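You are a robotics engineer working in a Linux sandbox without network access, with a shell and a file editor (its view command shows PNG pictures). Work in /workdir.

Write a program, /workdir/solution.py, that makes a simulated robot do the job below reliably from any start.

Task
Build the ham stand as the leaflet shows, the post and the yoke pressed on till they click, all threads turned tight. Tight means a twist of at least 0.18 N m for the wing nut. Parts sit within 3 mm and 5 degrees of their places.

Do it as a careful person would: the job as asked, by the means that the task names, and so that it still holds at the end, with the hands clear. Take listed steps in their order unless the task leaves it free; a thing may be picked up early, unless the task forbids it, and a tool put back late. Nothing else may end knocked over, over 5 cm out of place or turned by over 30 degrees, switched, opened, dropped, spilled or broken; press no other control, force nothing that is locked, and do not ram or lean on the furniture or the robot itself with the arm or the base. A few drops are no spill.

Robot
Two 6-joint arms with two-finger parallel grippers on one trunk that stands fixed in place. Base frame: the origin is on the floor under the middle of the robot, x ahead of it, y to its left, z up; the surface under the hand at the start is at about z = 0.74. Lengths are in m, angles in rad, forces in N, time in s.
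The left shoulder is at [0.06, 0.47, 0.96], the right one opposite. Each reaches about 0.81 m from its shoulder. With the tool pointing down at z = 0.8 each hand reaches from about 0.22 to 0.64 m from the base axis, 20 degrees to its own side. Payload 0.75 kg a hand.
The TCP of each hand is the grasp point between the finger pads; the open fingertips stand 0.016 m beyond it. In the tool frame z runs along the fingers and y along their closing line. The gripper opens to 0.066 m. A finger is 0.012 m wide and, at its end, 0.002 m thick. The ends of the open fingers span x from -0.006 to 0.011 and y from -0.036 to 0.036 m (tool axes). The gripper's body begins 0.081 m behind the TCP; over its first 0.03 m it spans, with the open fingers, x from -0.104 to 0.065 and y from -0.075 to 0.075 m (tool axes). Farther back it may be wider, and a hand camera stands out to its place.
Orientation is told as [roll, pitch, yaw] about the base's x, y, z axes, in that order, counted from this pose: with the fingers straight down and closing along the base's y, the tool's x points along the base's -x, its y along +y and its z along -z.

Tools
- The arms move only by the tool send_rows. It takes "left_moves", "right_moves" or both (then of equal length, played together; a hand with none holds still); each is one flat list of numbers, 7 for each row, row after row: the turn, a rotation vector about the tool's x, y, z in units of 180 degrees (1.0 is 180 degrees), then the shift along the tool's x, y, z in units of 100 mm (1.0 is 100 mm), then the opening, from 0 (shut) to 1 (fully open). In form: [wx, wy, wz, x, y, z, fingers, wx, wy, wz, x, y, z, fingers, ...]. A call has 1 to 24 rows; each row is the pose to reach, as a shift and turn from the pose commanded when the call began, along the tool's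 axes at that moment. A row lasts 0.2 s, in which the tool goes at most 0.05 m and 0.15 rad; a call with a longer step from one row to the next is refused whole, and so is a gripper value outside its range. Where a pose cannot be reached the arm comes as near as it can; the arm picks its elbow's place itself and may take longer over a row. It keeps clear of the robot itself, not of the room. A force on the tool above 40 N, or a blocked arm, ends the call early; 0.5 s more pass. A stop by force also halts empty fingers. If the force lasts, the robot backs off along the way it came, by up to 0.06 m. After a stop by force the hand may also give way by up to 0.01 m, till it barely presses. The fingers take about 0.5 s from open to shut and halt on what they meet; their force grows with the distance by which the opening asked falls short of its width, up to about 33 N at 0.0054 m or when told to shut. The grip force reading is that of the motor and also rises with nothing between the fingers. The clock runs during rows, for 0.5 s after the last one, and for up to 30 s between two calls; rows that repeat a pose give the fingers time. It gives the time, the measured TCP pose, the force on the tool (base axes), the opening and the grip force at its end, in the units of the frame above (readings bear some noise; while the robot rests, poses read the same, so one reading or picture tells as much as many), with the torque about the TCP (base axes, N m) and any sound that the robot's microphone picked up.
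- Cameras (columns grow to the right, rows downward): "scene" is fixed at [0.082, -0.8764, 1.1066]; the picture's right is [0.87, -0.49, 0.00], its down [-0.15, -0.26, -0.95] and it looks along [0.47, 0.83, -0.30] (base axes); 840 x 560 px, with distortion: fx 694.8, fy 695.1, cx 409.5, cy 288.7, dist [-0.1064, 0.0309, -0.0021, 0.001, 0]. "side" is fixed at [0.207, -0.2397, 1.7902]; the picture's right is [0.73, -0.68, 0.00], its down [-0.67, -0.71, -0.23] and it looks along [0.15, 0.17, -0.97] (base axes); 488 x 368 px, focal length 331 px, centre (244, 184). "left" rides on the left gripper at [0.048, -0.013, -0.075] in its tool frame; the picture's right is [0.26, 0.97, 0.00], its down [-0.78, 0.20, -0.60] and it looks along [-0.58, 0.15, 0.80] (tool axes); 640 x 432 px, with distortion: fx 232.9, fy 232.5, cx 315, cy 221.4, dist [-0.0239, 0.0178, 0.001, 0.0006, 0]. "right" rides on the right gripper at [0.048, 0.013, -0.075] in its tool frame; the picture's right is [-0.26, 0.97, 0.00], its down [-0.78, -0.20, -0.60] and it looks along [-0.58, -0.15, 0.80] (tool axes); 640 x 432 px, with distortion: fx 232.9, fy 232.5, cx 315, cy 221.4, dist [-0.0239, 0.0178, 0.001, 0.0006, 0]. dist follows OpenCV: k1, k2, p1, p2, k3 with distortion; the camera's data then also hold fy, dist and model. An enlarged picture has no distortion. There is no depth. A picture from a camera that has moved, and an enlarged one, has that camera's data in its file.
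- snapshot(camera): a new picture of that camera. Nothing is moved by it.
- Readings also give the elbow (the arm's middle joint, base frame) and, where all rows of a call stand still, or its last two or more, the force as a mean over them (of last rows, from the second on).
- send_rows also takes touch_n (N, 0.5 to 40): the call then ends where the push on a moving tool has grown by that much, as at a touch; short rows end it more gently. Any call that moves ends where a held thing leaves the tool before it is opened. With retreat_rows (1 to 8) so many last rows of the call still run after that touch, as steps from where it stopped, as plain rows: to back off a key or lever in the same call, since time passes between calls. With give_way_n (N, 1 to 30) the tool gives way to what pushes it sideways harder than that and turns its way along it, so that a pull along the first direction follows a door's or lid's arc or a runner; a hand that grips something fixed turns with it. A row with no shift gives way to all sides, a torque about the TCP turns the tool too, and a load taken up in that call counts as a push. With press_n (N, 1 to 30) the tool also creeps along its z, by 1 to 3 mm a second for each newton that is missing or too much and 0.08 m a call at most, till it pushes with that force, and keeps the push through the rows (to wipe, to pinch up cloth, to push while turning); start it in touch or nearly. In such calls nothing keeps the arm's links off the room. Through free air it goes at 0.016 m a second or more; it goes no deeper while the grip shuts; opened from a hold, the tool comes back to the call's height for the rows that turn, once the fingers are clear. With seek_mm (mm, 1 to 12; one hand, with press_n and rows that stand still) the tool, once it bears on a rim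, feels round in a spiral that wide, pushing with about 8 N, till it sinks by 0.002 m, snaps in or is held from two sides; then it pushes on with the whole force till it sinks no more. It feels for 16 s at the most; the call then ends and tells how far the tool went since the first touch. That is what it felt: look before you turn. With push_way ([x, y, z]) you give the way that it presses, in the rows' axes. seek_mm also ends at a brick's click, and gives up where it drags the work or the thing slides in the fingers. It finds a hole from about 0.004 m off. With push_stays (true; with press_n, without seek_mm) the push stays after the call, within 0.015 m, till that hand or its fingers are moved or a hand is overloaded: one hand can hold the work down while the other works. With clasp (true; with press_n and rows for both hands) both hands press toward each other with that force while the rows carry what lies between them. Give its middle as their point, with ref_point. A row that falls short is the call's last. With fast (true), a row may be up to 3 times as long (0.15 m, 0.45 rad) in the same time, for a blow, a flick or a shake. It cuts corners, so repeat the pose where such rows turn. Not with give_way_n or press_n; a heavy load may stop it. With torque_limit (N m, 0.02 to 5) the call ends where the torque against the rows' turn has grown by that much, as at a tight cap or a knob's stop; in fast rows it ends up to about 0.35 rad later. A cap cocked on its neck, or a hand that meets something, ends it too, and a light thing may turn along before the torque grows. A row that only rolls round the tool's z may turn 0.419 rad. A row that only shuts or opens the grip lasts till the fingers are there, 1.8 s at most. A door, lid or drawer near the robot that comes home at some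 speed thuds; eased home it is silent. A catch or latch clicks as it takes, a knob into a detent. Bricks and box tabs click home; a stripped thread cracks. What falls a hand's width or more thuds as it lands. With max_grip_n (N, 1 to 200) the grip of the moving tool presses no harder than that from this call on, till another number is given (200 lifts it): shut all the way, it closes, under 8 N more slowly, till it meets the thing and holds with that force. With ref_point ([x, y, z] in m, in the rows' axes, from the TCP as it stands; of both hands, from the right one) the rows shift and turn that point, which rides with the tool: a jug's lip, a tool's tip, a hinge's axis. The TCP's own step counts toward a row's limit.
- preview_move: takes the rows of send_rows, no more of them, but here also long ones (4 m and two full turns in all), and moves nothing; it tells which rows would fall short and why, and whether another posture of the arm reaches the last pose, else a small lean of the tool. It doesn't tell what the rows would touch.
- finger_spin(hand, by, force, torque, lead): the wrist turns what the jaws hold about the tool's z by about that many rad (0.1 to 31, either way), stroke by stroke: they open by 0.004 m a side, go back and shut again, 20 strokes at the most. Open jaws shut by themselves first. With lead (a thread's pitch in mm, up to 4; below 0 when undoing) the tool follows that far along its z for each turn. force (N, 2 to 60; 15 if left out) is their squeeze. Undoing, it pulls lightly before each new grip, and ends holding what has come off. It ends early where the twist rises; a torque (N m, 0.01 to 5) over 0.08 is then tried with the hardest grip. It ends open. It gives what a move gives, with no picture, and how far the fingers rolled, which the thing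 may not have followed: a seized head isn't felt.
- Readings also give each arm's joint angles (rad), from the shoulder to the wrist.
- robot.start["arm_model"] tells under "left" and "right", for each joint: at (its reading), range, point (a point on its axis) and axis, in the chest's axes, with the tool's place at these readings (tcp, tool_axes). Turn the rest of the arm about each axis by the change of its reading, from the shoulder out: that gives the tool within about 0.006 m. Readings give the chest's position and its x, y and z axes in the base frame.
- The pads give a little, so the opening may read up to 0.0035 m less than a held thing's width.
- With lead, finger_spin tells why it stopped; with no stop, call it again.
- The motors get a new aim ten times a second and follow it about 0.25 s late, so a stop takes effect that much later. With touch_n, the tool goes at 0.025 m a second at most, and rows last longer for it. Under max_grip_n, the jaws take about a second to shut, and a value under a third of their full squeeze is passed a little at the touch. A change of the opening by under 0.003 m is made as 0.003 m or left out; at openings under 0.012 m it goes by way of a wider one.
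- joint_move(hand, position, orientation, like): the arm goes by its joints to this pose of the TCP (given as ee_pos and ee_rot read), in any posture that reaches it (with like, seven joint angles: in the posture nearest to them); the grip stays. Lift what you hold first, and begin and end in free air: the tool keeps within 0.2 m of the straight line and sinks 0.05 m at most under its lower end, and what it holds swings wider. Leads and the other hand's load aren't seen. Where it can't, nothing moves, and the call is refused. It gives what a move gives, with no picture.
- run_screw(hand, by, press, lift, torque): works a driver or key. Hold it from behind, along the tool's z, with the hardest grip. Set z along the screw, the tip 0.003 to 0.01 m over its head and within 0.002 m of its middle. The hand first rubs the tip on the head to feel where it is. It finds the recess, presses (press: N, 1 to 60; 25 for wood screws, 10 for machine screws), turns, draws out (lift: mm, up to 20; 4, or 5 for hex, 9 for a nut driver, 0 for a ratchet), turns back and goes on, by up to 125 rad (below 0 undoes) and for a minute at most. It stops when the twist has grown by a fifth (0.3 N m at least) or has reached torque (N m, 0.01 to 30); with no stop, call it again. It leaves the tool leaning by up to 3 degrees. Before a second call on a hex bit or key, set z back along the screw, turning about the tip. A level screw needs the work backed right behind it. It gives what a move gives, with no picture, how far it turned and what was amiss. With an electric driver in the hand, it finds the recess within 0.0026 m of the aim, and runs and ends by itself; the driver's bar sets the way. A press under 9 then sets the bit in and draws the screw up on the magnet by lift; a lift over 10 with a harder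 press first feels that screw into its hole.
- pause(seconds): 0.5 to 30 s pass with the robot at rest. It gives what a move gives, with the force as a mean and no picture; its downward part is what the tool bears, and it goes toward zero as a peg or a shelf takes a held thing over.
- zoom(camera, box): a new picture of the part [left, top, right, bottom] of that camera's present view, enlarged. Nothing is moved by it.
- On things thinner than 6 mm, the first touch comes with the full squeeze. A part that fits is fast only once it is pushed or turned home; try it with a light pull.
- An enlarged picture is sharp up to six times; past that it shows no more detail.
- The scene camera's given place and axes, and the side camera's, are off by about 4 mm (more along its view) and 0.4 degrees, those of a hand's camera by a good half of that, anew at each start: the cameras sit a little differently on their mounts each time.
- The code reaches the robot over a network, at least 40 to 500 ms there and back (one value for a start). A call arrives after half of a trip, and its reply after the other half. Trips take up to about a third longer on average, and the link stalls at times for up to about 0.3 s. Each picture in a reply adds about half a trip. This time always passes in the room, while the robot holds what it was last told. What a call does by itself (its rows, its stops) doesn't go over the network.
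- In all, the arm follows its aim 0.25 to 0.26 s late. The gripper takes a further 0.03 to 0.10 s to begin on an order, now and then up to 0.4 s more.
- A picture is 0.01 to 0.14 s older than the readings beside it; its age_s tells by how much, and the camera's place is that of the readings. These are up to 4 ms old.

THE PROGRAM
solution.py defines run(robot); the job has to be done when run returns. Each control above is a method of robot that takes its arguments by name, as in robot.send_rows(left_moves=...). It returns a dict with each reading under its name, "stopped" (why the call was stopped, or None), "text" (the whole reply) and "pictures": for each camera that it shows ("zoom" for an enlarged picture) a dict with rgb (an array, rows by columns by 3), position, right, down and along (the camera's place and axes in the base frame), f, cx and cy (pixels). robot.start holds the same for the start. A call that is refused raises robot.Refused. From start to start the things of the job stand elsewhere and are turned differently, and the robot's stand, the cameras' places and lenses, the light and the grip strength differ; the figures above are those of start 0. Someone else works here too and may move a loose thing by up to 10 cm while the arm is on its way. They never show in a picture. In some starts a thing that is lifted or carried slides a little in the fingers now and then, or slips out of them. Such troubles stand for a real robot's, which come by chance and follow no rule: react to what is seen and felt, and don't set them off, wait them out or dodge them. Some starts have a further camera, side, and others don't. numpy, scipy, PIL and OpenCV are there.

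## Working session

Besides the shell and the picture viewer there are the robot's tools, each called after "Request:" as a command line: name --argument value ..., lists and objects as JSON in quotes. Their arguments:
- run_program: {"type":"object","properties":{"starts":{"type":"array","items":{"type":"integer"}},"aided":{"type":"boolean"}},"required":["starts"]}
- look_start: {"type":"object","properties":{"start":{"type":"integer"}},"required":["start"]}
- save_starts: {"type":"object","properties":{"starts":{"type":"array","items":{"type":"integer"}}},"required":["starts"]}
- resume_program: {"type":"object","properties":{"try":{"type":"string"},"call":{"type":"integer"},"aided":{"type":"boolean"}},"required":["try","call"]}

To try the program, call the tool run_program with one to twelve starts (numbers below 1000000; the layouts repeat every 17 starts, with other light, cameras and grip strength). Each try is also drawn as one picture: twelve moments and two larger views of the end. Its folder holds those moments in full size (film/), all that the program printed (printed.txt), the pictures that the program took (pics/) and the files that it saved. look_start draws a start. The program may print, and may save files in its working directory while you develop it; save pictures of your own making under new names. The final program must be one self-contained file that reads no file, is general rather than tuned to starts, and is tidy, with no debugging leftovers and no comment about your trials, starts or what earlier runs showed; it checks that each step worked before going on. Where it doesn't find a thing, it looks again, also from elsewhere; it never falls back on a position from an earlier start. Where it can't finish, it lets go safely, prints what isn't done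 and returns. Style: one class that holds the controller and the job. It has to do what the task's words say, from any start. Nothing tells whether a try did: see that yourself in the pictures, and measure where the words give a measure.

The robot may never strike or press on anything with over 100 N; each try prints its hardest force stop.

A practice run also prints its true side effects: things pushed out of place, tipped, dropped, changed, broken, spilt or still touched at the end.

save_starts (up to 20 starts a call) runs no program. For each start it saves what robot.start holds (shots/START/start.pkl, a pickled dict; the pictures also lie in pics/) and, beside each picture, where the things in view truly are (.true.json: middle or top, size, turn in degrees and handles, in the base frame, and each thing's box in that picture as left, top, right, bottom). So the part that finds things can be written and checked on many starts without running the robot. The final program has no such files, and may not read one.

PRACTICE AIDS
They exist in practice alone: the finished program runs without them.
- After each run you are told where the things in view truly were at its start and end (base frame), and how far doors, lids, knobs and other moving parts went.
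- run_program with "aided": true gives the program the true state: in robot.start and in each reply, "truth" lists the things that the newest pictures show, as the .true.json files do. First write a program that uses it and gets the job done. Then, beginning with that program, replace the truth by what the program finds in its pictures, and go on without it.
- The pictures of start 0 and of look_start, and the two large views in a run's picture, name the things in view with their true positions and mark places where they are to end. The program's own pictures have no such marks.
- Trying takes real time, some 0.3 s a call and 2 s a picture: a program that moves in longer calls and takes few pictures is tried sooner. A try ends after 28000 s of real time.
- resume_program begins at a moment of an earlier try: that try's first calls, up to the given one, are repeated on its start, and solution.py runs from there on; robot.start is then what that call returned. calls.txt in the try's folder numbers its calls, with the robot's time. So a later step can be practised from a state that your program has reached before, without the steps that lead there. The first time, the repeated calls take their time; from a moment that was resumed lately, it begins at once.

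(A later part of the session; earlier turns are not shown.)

```bash
cd /workdir; ls; ls src dev runs; wc -l src/*.py dev/*.py; cat src/a_geometry.py
```

```text
dev
pics
runs
shots
solution.py
src
start0
tab.py
dev:
__pycache__
cal.pkl
geo.py
kin.py
main.py
mk.py
par.json
shapes.py
sheet.py
t1.py
t2.py
t3.py
t4.py
t5.py
t6.py
t7.py
t8.py
u1.py
u2.py
u3.py
wrap.py

runs:
002_start0
003_start0
004_start0
004_start13
004_start4
005_start16
005_start3
005_start9
006_start0
007_start0
007_start7
008_start3
009_start3
010_start3
010_start9

src:
a_geometry.py
b_parts.py
c_state.py
d_motion.py
e_plan.py
   451 src/a_geometry.py
   141 src/b_parts.py
   270 src/c_state.py
    68 src/d_motion.py
   223 src/e_plan.py
   137 dev/geo.py
    21 dev/kin.py
  1153 dev/main.py
     2 dev/mk.py
    56 dev/shapes.py
     9 dev/sheet.py
    14 dev/t1.py
    53 dev/t2.py
    14 dev/t3.py
    43 dev/t4.py
    20 dev/t5.py
    24 dev/t6.py
    23 dev/t7.py
    31 dev/t8.py
     7 dev/u1.py
    22 dev/u2.py
    35 dev/u3.py
    94 dev/wrap.py
  2911 total
"""Builds the ham stand: ring, cradle, post, brace, yoke, bar and two wing nuts, in the leaflet's order.

The parts are found by their colour and outline and measured by fitting their edges in the pictures. One Kalman filter
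holds the poses of all parts and cameras together with the arms' errors, so every picture also calibrates the robot.
A planner picks arm and grasp for each part, with stops on the way where a part has to change hands or be stood up.
Lengths are in metres, except in the tables of shapes and grasps, which are in millimetres.
"""
import itertools
from types import SimpleNamespace as Bag

import cv2
import numpy as np
from numpy.linalg import inv, norm
from scipy import ndimage
from scipy.spatial import ConvexHull
from scipy.spatial.transform import Rotation

MM = 0.001
TABLE = 0.74
X, Y, Z = 0, 1, 2
UP = np.array([0.0, 0.0, 1.0])


# ---------------------------------------------------------------- rigid frames (4 x 4, singly or stacked)

def shift(place):
    place = np.asarray(place, float)
    T = np.tile(np.eye(4), place.shape[:-1] + (1, 1))
    T[..., :3, 3] = place
    return T


def turn(axis, angle):
    T = shift(np.zeros(np.shape(angle) + (3,)))
    i, j = (axis + 1) % 3, (axis + 2) % 3
    T[..., i, i] = T[..., j, j] = np.cos(angle)
    T[..., j, i] = np.sin(angle)
    T[..., i, j] = -np.sin(angle)
    return T


def frame(place, axes):
    T = shift(place)
    T[..., :3, :3] = axes
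    return T


def apply(T, points):
    return np.asarray(points) @ np.swapaxes(T[..., :3, :3], -1, -2) + (T[:, None, :3, 3] if T.ndim > 2 else T[:3, 3])


def nudge(T, step):
    """T, shifted and turned about its own origin by a six-vector."""
    return frame(T[:3, 3] + step[:3], Rotation.from_rotvec(step[3:]).as_matrix() @ T[:3, :3])


def offset(A, B):
    """The six-vector that nudges A to B."""
    return np.r_[B[:3, 3] - A[:3, 3], Rotation.from_matrix(B[:3, :3] @ A[:3, :3].T).as_rotvec()]


def carry_over(T, point):
    """Maps a small motion of the frame T, in its own axes, to the motion of a point riding with it."""
    A = np.kron(np.eye(2), T[:3, :3])
    A[:3, 3:] = np.cross(T[:3, :3].T, point - T[:3, 3]).T
    return A


def spread(lengths, degrees):
    """Standard deviations of a pose, from millimetres and degrees."""
    return np.r_[np.broadcast_to(lengths, 3) * MM, np.radians(np.broadcast_to(degrees, 3))]


def raised(T, height):
    return shift(height * UP) @ T


def backed(T, distance):
    return T @ shift(-distance * UP)


def tilt(T):
    return np.arccos(np.clip(abs(T[..., 2, 2]), 0, 1))


# ---------------------------------------------------------------- the arms

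SIDES = {'left': 1, 'right': -1}
DOWN = turn(Y, np.pi)
LINKS = [((0, 0, 0), Z), ((0, 0, 0), Y), ((0.0595, 0, 0.3), Y), ((0, 0, 0.3), Z), ((0, 0, 0), Y), ((0, 0, 0), Z)]
WRIST_TO_TOOL = 0.1997
FULL_OPENING = 0.066
LOWEST = np.array([-2.0, -1.2, 0.48, -2.5, 0.3, -2.9])
HIGHEST = np.array([2.0, 1.14, 2.7, 2.5, 2.1, 2.9])
STIFFNESS = np.array([43, 265, 227, 78, 37, 11.5])
SAG = np.array([0, 2.7, 3, 13.5, 10, 0]) * 1e-3
STICTION = np.array([4.7, 2, 8, 2.5, 2, 5]) * 1e-3
STICTION_UNDER_LOAD = np.array([0, 1.6, 0, 3, 4, 0]) * 1e-3


def joint_frames(q):
    """The frames of the six joints and of the tool, from the shoulder."""
    frames = [np.eye(4)]
    for (reach, axis), angle in zip(LINKS, np.moveaxis(q, -1, 0)):
        frames.append(frames[-1] @ shift(reach) @ turn(axis, angle))
    return frames[1:] + [frames[-1] @ shift(WRIST_TO_TOOL * UP)]


def tool_of(q):
    return joint_frames(q)[-1]


def joints_for(T):
    """Joint angles, elbow up, for tool frames taken from the shoulder; not a number where they are out of reach."""
    wrist = T[..., :3, 3] - WRIST_TO_TOOL * T[..., :3, 2]
    upper, fore = norm(LINKS[2][0]), LINKS[3][0][2]
    crank = np.arctan2(LINKS[2][0][0], LINKS[2][0][2])
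    cosine = ((wrist ** 2).sum(-1) - upper ** 2 - fore ** 2) / (2 * upper * fore)
    bend = np.arccos(np.where(abs(cosine) <= 1, cosine, np.nan))
    swing = np.arctan2(wrist[..., 1], wrist[..., 0])
    slope = np.arctan2(norm(wrist[..., :2], axis=-1), wrist[..., 2])
    slope = slope - np.arctan2(fore * np.sin(bend), upper + fore * np.cos(bend))
    M = turn(Y, -slope - bend) @ turn(Z, -swing) @ T
    return np.stack([swing, slope - crank, bend + crank, np.arctan2(M[..., 1, 2], M[..., 0, 2]),
                     np.arccos(np.clip(M[..., 2, 2], -1, 1)), np.arctan2(M[..., 2, 1], -M[..., 2, 0])], -1)


def mechanics(q, load=0.0):
    """The tool's Jacobian and the joints' gravity torques."""
    frames = joint_frames(q)
    places = np.array([T[:3, 3] for T in frames])
    axes = np.array([T[:3, axis] for T, (_, axis) in zip(frames, LINKS)])
    torque = np.zeros(6)
    for last, near, far, share, mass in ((1, 1, 2, 0.5, 0.8), (2, 2, 3, 0.5, 0.7), (5, 5, 6, 0.4, 0.85),
                                         (5, 5, 6, 1, load)):
        centre = places[near] + share * (places[far] - places[near])
        torque[:last + 1] -= 9.81 * mass * np.cross(axes, centre - places[:6])[:last + 1, 2]
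    return np.r_[np.cross(axes, places[6] - places[:6]).T, axes.T], torque


def strain(q):
    """How awkward postures are; infinite outside the joints' ranges."""
    room = np.nan_to_num(np.minimum(q - LOWEST, HIGHEST - q), nan=-1)
    cost = (np.clip(1 - room / [0.3, 0.15, 0.4, 0.6, 0.4, 0.3], 0, 1) ** 2).sum(-1)
    return np.where((room > 0).all(-1), cost, np.inf)


# ---------------------------------------------------------------- shapes, as unions of convex solids

def block(*levels, x=0):
    """Corners of rectangles, given as (height, length, width)."""
    return np.array([(x + u * a / 2, v * b / 2, z) for z, a, b in levels
                     for u, v in ((-1, -1), (-1, 1), (1, 1), (1, -1))])


def lathe(*levels, x=0, y=0, corners=24):
    """Corners of circles, given as (height, diameter)."""
    angles = np.arange(corners) * 2 * np.pi / corners
    return np.array([(x + d / 2 * np.cos(a), y + d / 2 * np.sin(a), z) for z, d in levels for a in angles])


def prism(outline, thickness, axis):
    return np.concatenate([np.insert(np.array(outline, float), axis, s * thickness / 2, 1) for s in (-1, 1)])


def box(*ranges):
    return np.array(list(itertools.product(*ranges)), float)


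def both_sides(solids, axis):
    return [V * np.where(np.arange(3) == axis, s, 1) for s in (-1, 1) for V in solids]


def yoke_solids():
    angles = np.linspace(0, np.pi / 2, 7)
    trough = np.c_[27 * np.sin(angles), 50 - 27 * np.cos(angles)]
    outside = [[(0, 0), (15, 0)], [(15, 0), (30, 0)], [(30, 0)], [(30, 0), (56, 24)], [(56, 24)], [(56, 24), (56, 50)]]
    half = [prism(np.r_[trough[k:k + 2], outside[k]], 32, X) for k in range(6)]
    return both_sides(half + [lathe((50, 7.9), (71.2, 7.9), (72.2, 5.9), y=42, corners=20)], Y)


def finger_solids(gap):
    blade = np.r_[box((-1.3, 8.6), (0.37, 2.1), (17.5,)), box((20.1,), (4.65, 23.6), (-36.6,)),
                  box((-22.8, 20.1), (5.8, 23.9), (-51.4,))]
    knuckle = lathe((4.5, 17), (25.4, 17), x=21, y=-50.6, corners=12)[:, [0, 2, 1]]
    return both_sides([V + [0, gap / MM / 2, 0] for V in (blade, knuckle, box((-22, 20), (5.8, 24.5), (-85, -51)))], Y)


PALM = [box((-24, 22), (-75, 75), (-96, -68)), box((-25, 36), (-45, 45), (-135, -92)),
        box((-28, 28), (-30, 30), (-225, -135)), box((38, 66), (-32, 32), (-94, -66)),
        prism([(-62, -137), (-30, -120), (-94, -86), (-107, -110)], 56, Y)]
FOREARM = [box((-30, 30), (-30, 30), (-20, 320))]

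# Solids, rims of holes (with the way they open), the radius of the edges and, for mirroring metal, how well they show.
SHAPES = {
    'board': ([block((-24.2, 380, 160), (0, 380, 160)), lathe((0, 9.9), (22.2, 9.9), (23.2, 7.9), x=-90)],
              [(block((0, 19.1, 39.1), x=140), 1), (block((0, 35.1, 19.2), x=94.6), 1)], 0.5),
    'ring': ([lathe((0, 42), (8.5, 42), corners=48)], [(lathe((8.5, 11.1)), 1), (lathe((0, 11.1)), -1)], 0.5),
    'cradle': ([lathe((0, 38.4), (13.9, 38.4), corners=32), block((13.9, 42, 39.4), (16.7, 42, 37.4))]
               + both_sides([prism([(19.7, 13.9), (18.7, 16.7), (50.8, 39.2), (52.2, 36.9)], 42, X)], Y), [], 0, 0.85),
    'post': ([block((0, 28, 50), (140, 28, 50)), block((0, 18.2, 38.3), (-17.9, 18.2, 38.3), (-19.4, 15.2, 35.3)),
              block((140, 14, 24.2), (153.5, 14, 24.2), (155, 11, 21.2))], [], 1.5),
    'brace': ([prism([(28, 0), (28, 80.2), (14.1, 80.2), (-28, 14.1), (-28, 0)], 18, Y),
               block((0, 34.4, 18), (-17.7, 34.4, 18), (-19.2, 31.4, 15), x=-3)], [], 0.8),
    'yoke': (yoke_solids(), [(block((0, 14.3, 24.7)), -1)], 0.5),
    'bar': ([block((0, 26, 112), (14, 26, 112))],
            [(lathe((z, 9.7), y=y), way) for y in (-42, 42) for z, way in ((14, 1), (0, -1))], 0.5),
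    'nut': ([lathe((0, 20), (12.1, 20), corners=32)]
            + both_sides([prism([(9.8, 1.2), (19.7, 11), (19.7, 20.4), (17.5, 23), (11.6, 23), (6.6, 12.1)], 3.9, Y)], X),
            [(lathe((12.1, 9)), 1)], 0.5, 0.75),
}


def body_of(solids):
    """Corners and face planes of convex solids, in metres."""
    solids = [V * MM for V in solids]
    planes = [np.unique(ConvexHull(V).equations.round(7) + 0.0, axis=0) for V in solids]
    corners = np.concatenate(solids)
    centre = (corners.min(0) + corners.max(0)) / 2
    return Bag(solids=solids, planes=planes, corners=corners, centre=centre, radius=norm(corners - centre, axis=1).max())


def distance_to(body, points):
    """How far points lie outside a body; negative inside."""
    return np.min([(points @ E[:, :3].T + E[:, 3]).max(-1) for E in body.planes], 0)


def skin_of(solids, spacing):
    """Points all over the faces of solids, corners included, in metres."""
    points = []
    for V in solids:
        hull = ConvexHull(V)
        points.append(V[hull.vertices])
        for a, b, c in V[hull.simplices]:
            n = int(2 * max(norm(b - a), norm(c - a), norm(c - b)) / spacing) + 1
            u, v = np.array([(i, j) for i in range(n + 1) for j in range(n + 1 - i)]).T / n
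            points.append(a + np.outer(u, b - a) + np.outer(v, c - a))
    points = np.concatenate(points)
    return points[np.unique((points / spacing).round(), axis=0, return_index=True)[1]] * MM


def edge_model(solids, rims=(), fillet=0, clarity=1, spacing=0.6):
    """A body with points along its edges, each with its direction and the normals of the two faces that meet there."""
    model, edges = body_of(solids), []
    for V in model.solids:
        hull = ConvexHull(V)
        normals = hull.equations[:, :3]
        for face, (corners, neighbours) in enumerate(zip(hull.simplices, hull.neighbors)):
            edges += [(V[corners[k - 1]], V[corners[k - 2]], normals[face], normals[other])
                      for k, other in enumerate(neighbours) if other > face and normals[face] @ normals[other] < 0.99999]
    for loop, way in rims:
        edges += [(p * MM, q * MM, way * UP, way * UP) for p, q in zip(loop, np.roll(loop, 1, 0))]
    rows = []
    for p, q, a, b in edges:
        count = max(1, int(norm(q - p) / MM / spacing))
        rows += [(p + (q - p) * (k + 0.5) / count, (q - p) / count, a, b) for k in range(count)]
    points, steps, a, b = np.swapaxes(rows, 0, 1)
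    along, flatness = steps / norm(steps, axis=1)[:, None], (a * b).sum(1)
    angles = (np.arange(36)[:, None] + 0.37) * np.pi / 18
    around = points[:, None] + 0.1 * MM * (a[:, None] * np.cos(angles) + np.cross(along, a)[:, None] * np.sin(angles))
    filled = (distance_to(model, around) < 0).mean(1)
    rim, bare = flatness > 0.99999, filled < 0.54 - np.arccos(flatness.clip(-1, 1)) / (2 * np.pi)
    keep = rim | bare | ((abs(filled - 0.5) > 0.06) & (filled < 0.94))
    model.points, model.steps, model.a, model.b = points[keep], steps[keep], a[keep], b[keep]
    model.clarity, model.crease = clarity, (rim | ~bare | (flatness < 0.9))[keep]
    model.fillet = (bare & ~rim)[keep] * fillet * MM
    return model


# ---------------------------------------------------------------- pictures

def view_of(picture):
    """A picture without distortion, with the colour channels that edges are sought in."""
    rgb, f, cx, cy = picture['rgb'], picture['f'], picture['cx'], picture['cy']
    if 'dist' in picture:
        lens, plain = (np.array([[f, 0, cx], [0, fy, cy], [0, 0, 1]]) for fy in (picture['fy'], f))
        maps = cv2.initUndistortRectifyMap(lens, np.array(picture['dist']), None, plain, rgb.shape[1::-1], cv2.CV_32FC1)
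        rgb = cv2.remap(rgb, *maps, cv2.INTER_CUBIC, borderMode=cv2.BORDER_REPLICATE)
    smooth = cv2.GaussianBlur(rgb.astype(np.float32), (0, 0), 0.7)
    channels = smooth @ np.float32([[0.33, 2, 0.5], [0.33, -2, 0.5], [0.33, 0, -1]])
    axes = Rotation.from_matrix(np.array([picture['right'], picture['down'], picture['along']]).T).as_matrix()
    return Bag(rgb=rgb, channels=channels, f=f, centre=np.array([cx, cy]) - 0.5, size=np.array(rgb.shape[1::-1]),
               T=frame(picture['position'], axes))


def project(view, points):
    local = (np.asarray(points) - view.T[:3, 3]) @ view.T[:3, :3]
    return local[..., :2] / np.maximum(local[..., 2:], 0.003) * view.f + view.centre, local[..., 2]


def point_at(view, pixel, height):
    ray = view.T[:3, :3] @ np.r_[(pixel - view.centre) / view.f, 1]
    return view.T[:3, 3] + ray * (height - view.T[2, 3]) / min(ray[2], -1e-3)


def in_picture(view, pixels, depth, border=3):
    return (depth > 0.02) & (pixels > border).all(-1) & (pixels < view.size - 1 - border).all(-1)


def silhouette(view, body, T):
    mask = np.zeros(view.size[::-1], np.uint8)
    for V in body.solids:
        pixels, depth = project(view, apply(T, V))
        if depth.min() > 0.003:
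            cv2.fillConvexPoly(mask, cv2.convexHull((pixels * 8).round().astype(np.int32)), 1, shift=3)
    return mask


def hidden(body, eye, points, margin):
    """Which points the body, grown by a margin, hides from the eye; all in the body's frame."""
    rays, centre = points - eye, body.centre - eye
    nearest = rays * np.clip(rays @ centre / (rays ** 2).sum(1), 0, 1)[:, None]
    near = np.flatnonzero(norm(nearest - centre, axis=1) < body.radius + 2 * MM)
    out = np.zeros(len(points), bool)
    for E in body.planes if len(near) else ():
        rate = rays[near] @ E[:, :3].T + 1e-12
        crossing = (margin - E[:, :3] @ eye - E[:, 3]) / rate
        out[near] |= np.where(rate < 0, crossing, 0).max(1).clip(0) < np.where(rate > 0, crossing, 1).min(1).clip(max=1)
    return out


def edge_points(view, model, T, screens, spacing):
    """Visible points of a model's edges, some pixels apart, with their normals.

    J tells how they move along those with the pose, and then with the model's thickness and with its size.
    """
    eye = apply(inv(T), view.T[:3, 3])
    front_a, front_b = (((eye - model.points) * normal).sum(1) > 0 for normal in (model.a, model.b))
    outline = front_a != front_b
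    k = np.r_[np.flatnonzero(outline), np.flatnonzero(front_a & front_b & model.crease)]
    pixels, depth = project(view, apply(T, model.points[k]))
    steps = project(view, apply(T, model.points[k] + model.steps[k]))[0] - pixels
    length = norm(steps, axis=1)
    keep = in_picture(view, pixels, depth) & (length * depth > 0.25 * view.f * norm(model.steps[k], axis=1))
    keep &= np.diff(np.r_[0, np.cumsum(length * keep) // (spacing / 2)]) > 0
    keep[keep] = ~hidden(model, eye, model.points[k[keep]], -0.1 * MM)
    keep = np.flatnonzero(keep)[np.unique(pixels[keep] // spacing @ [1, 1000], return_index=True)[1]]
    for body, place, margin in screens:
        back = inv(place)
        keep = keep[~hidden(body, apply(back, view.T[:3, 3]), apply(back @ T, model.points[k[keep]]), margin)]
    k, along = k[keep], steps[keep] / length[keep, None]
    middle = model.a[k] + model.b[k]
    out = np.cross(model.steps[k], eye - model.points[k])
    out = np.where(outline[k, None], out * np.sign((out * middle).sum(1))[:, None], middle)
    out /= norm(out, axis=1)[:, None] + 1e-15
    rounding = out - middle / ((middle ** 2).sum(1)[:, None] / 2).clip(0.5)
    points = apply(T, model.points[k] + model.fillet[k, None] * rounding)
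    pixels, depth = project(view, points)
    normals = np.c_[-along[:, 1], along[:, 0]]
    rate = np.c_[normals * view.f, -((pixels - view.centre) * normals).sum(1)] / depth[:, None] @ view.T[:3, :3].T
    growth = [(rate @ T[:3, :3] * way).sum(1) for way in (out, (model.points[k] - model.centre) / model.radius)]
    return Bag(pixels=pixels, along=along, normals=normals, depth=depth, outline=outline[k],
               J=np.c_[rate, np.cross(points - T[:3, 3], rate), np.transpose(growth)])


def edges_across(view, points, reach):
    """Places and strengths of the picture's edges along the normals of the points."""
    steps = np.arange(-reach - 1, reach + 2)
    lines = points.pixels[:, None] + points.normals[:, None] * steps[:, None]
    colour = np.mean([cv2.remap(view.channels, np.float32(lines + aside * points.along[:, None]), None, cv2.INTER_LINEAR,
                                borderMode=cv2.BORDER_REPLICATE) for aside in (-1.5, 0, 1.5)], 0)
    slope = norm(colour[:, 2:] - colour[:, :-2], axis=2)
    before, after = np.roll(slope, 1, 1), np.roll(slope, -1, 1)
    places = steps[1:-1] + np.clip(0.5 * (before - after) / np.minimum(before + after - 2 * slope, -1e-6), -0.5, 0.5)
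    contrast = (slope / (cv2.blur(colour[:, 1:-1, 0], (7, 1)) + 25)) ** 2
    strength = np.where((slope > before) & (slope >= after), contrast / (contrast + 0.01), 0)
    strength[:, [0, -1]] = 0
    return places, strength


def coarse_step(view, points, covariance):
    """The likely step of a pose that brings most of its edge points onto edges, by an annealed random search."""
    random, root = np.random.default_rng(0), np.linalg.cholesky(covariance)
    A = points.J[:, :6] @ root
    reach = int(np.clip(3 * np.percentile(norm(A, axis=1), 90), 4, 80))
    strength = np.pad(edges_across(view, points, reach)[1], ((0, 0), (25, 25)))
    trials, width, scatter = np.r_[np.zeros((1, 6)), random.normal(size=(1500, 6))], max(1.2, reach / 10), 0.5
    for _ in range(7):
        near = range(-int(2.5 * width), int(2.5 * width) + 1)
        reward = np.max([np.roll(strength, k, 1) * np.float32(np.exp(-0.5 * (k / width) ** 2)) for k in near], 0)
        index = np.clip(np.rint(trials @ A.T).astype(int) + reach + 25, 0, reward.shape[1] - 1)
        best = trials[np.argsort(0.003 * (trials ** 2).sum(1) - reward[np.arange(len(A)), index].mean(1))[:40]]
        jump = np.linalg.cholesky(inv(A.T @ A / len(A) / width ** 2 + np.eye(6) / scatter ** 2))
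        trials = np.r_[best, np.repeat(best, 20, 0) + 0.6 * random.normal(size=(800, 6)) @ jump.T]
        width, scatter = max(1.2, 0.7 * width), 0.8 * scatter
    return root @ best[0]


def fit_edges(view, model, guess, covariance, screens):
    """Fits a model to the picture. Gives pose, score and what the edges tell of the pose, or None if too few show."""
    T, prior = guess, inv(covariance)
    for search in (covariance, 0.3 * covariance, 0.05 * covariance):
        points = edge_points(view, model, T, screens, 5)
        if len(points.J) < 10:
            return None
        if np.mean((points.J[:, :6] @ search * points.J[:, :6]).sum(1)) > 1.5:
            T = nudge(T, coarse_step(view, points, search))
    for reach in (2.5, 2, 1.5, 1.2, 1.2):
        points = edge_points(view, model, T, screens, 3.5)
        J, K = points.J[:, :6], points.J[:, 6:]
        if len(J) < 14:
            return None
        places, strength = edges_across(view, points, int(2 * reach) + 2)
        best = np.arange(len(J)), (strength * np.exp(-0.5 * (places / reach) ** 2)).argmax(1)
        miss, strength = places[best], strength[best]
        noise = (0.4 ** 2 + (0.15 * MM * view.f / points.depth) ** 2) * max(1, len(J) / 25)
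        left = miss
        for _ in range(4):
            weight = strength / (1 + (2 * left / reach) ** 2) ** 2 / noise
            growth = np.linalg.solve(K.T * weight @ K + np.eye(2) / (0.2 * MM) ** 2, K.T * weight)
            gather = J.T * weight - J.T * weight @ K @ growth
            step = np.linalg.solve(gather @ J + prior, gather @ miss - prior @ offset(guess, T))
            left = miss - J @ step - K @ (growth @ (miss - J @ step))
        pull = gather @ (miss + J @ offset(guess, T))
        T = nudge(T, step)
    score = np.average(strength * np.exp(-0.5 * left ** 2), weights=np.where(points.outline, 1, 0.5))
    return Bag(T=T, score=score / model.clarity, count=len(J), information=gather @ J, pull=pull)


def colours_of(view):
    """Masks of the table, of wood, of dark wood and of colourless things, by their tone against the table's."""
    logs = np.log(cv2.GaussianBlur(view.rgb.astype(np.float32), (0, 0), 0.7) + 4)
    tone = np.dstack([logs.mean(2), logs[..., 0] - logs[..., 1], logs[..., 1] - logs[..., 2]])
    green = (tone[..., 1] < -0.04) & (tone[..., 2] > 0.06) & (tone[..., 0] > 3.5)
    light, red, yellow = np.moveaxis(tone - (np.median(tone[green], 0) if green.any() else 0), 2, 0)
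    wood = red > 0.28
    table = (red < 0.085) & (red > -0.12) & (yellow > -0.09) & (light > -1.2)
    return dict(table=table, wood=wood, dark=wood & (light + 2 * yellow < -0.15), plain=~table & ~wood)


def outline_matches(view, body, rests, place, blob, known):
    """Resting poses near a place, best first, rated by how well their outline covers a blob; 'known' pixels count."""
    scale = min(1.0, 28 * project(view, place)[1] / (view.f * body.radius))
    origin = project(view, place)[0] - 64 / scale
    window = Bag(T=view.T, f=view.f * scale, centre=(view.centre - origin) * scale, size=np.array([128, 128]))
    warp = np.c_[np.eye(2), -origin] * scale
    blob, known = (cv2.warpAffine(np.float32(mask), warp, (128, 128)) for mask in (blob, known))
    blob, known, matches = np.pad(blob, 16), np.pad(known, 16), []
    for rest, period in rests:
        for yaw in np.radians(np.arange(0, period, 10)):
            T = turn(Z, yaw) @ rest
            T[:2, 3] += place[:2] - apply(T, body.centre)[:2]
            for _ in range(2):
                mask = np.float32(silhouette(window, body, T))
                shared, seen = (cv2.matchTemplate(image, mask, cv2.TM_CCORR) for image in (blob, known))
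                rating = 2 * shared / (seen + blob.sum() + 0.15 * (mask.sum() - seen) + 1)
                best = np.unravel_index(rating.argmax(), rating.shape)
                centre = apply(T, body.centre)
                T = shift(point_at(window, project(window, centre)[0] + best[::-1] - 16, centre[2]) - centre) @ T
            matches.append((rating[best], T))
    return sorted(matches, key=lambda match: -match[0])
```

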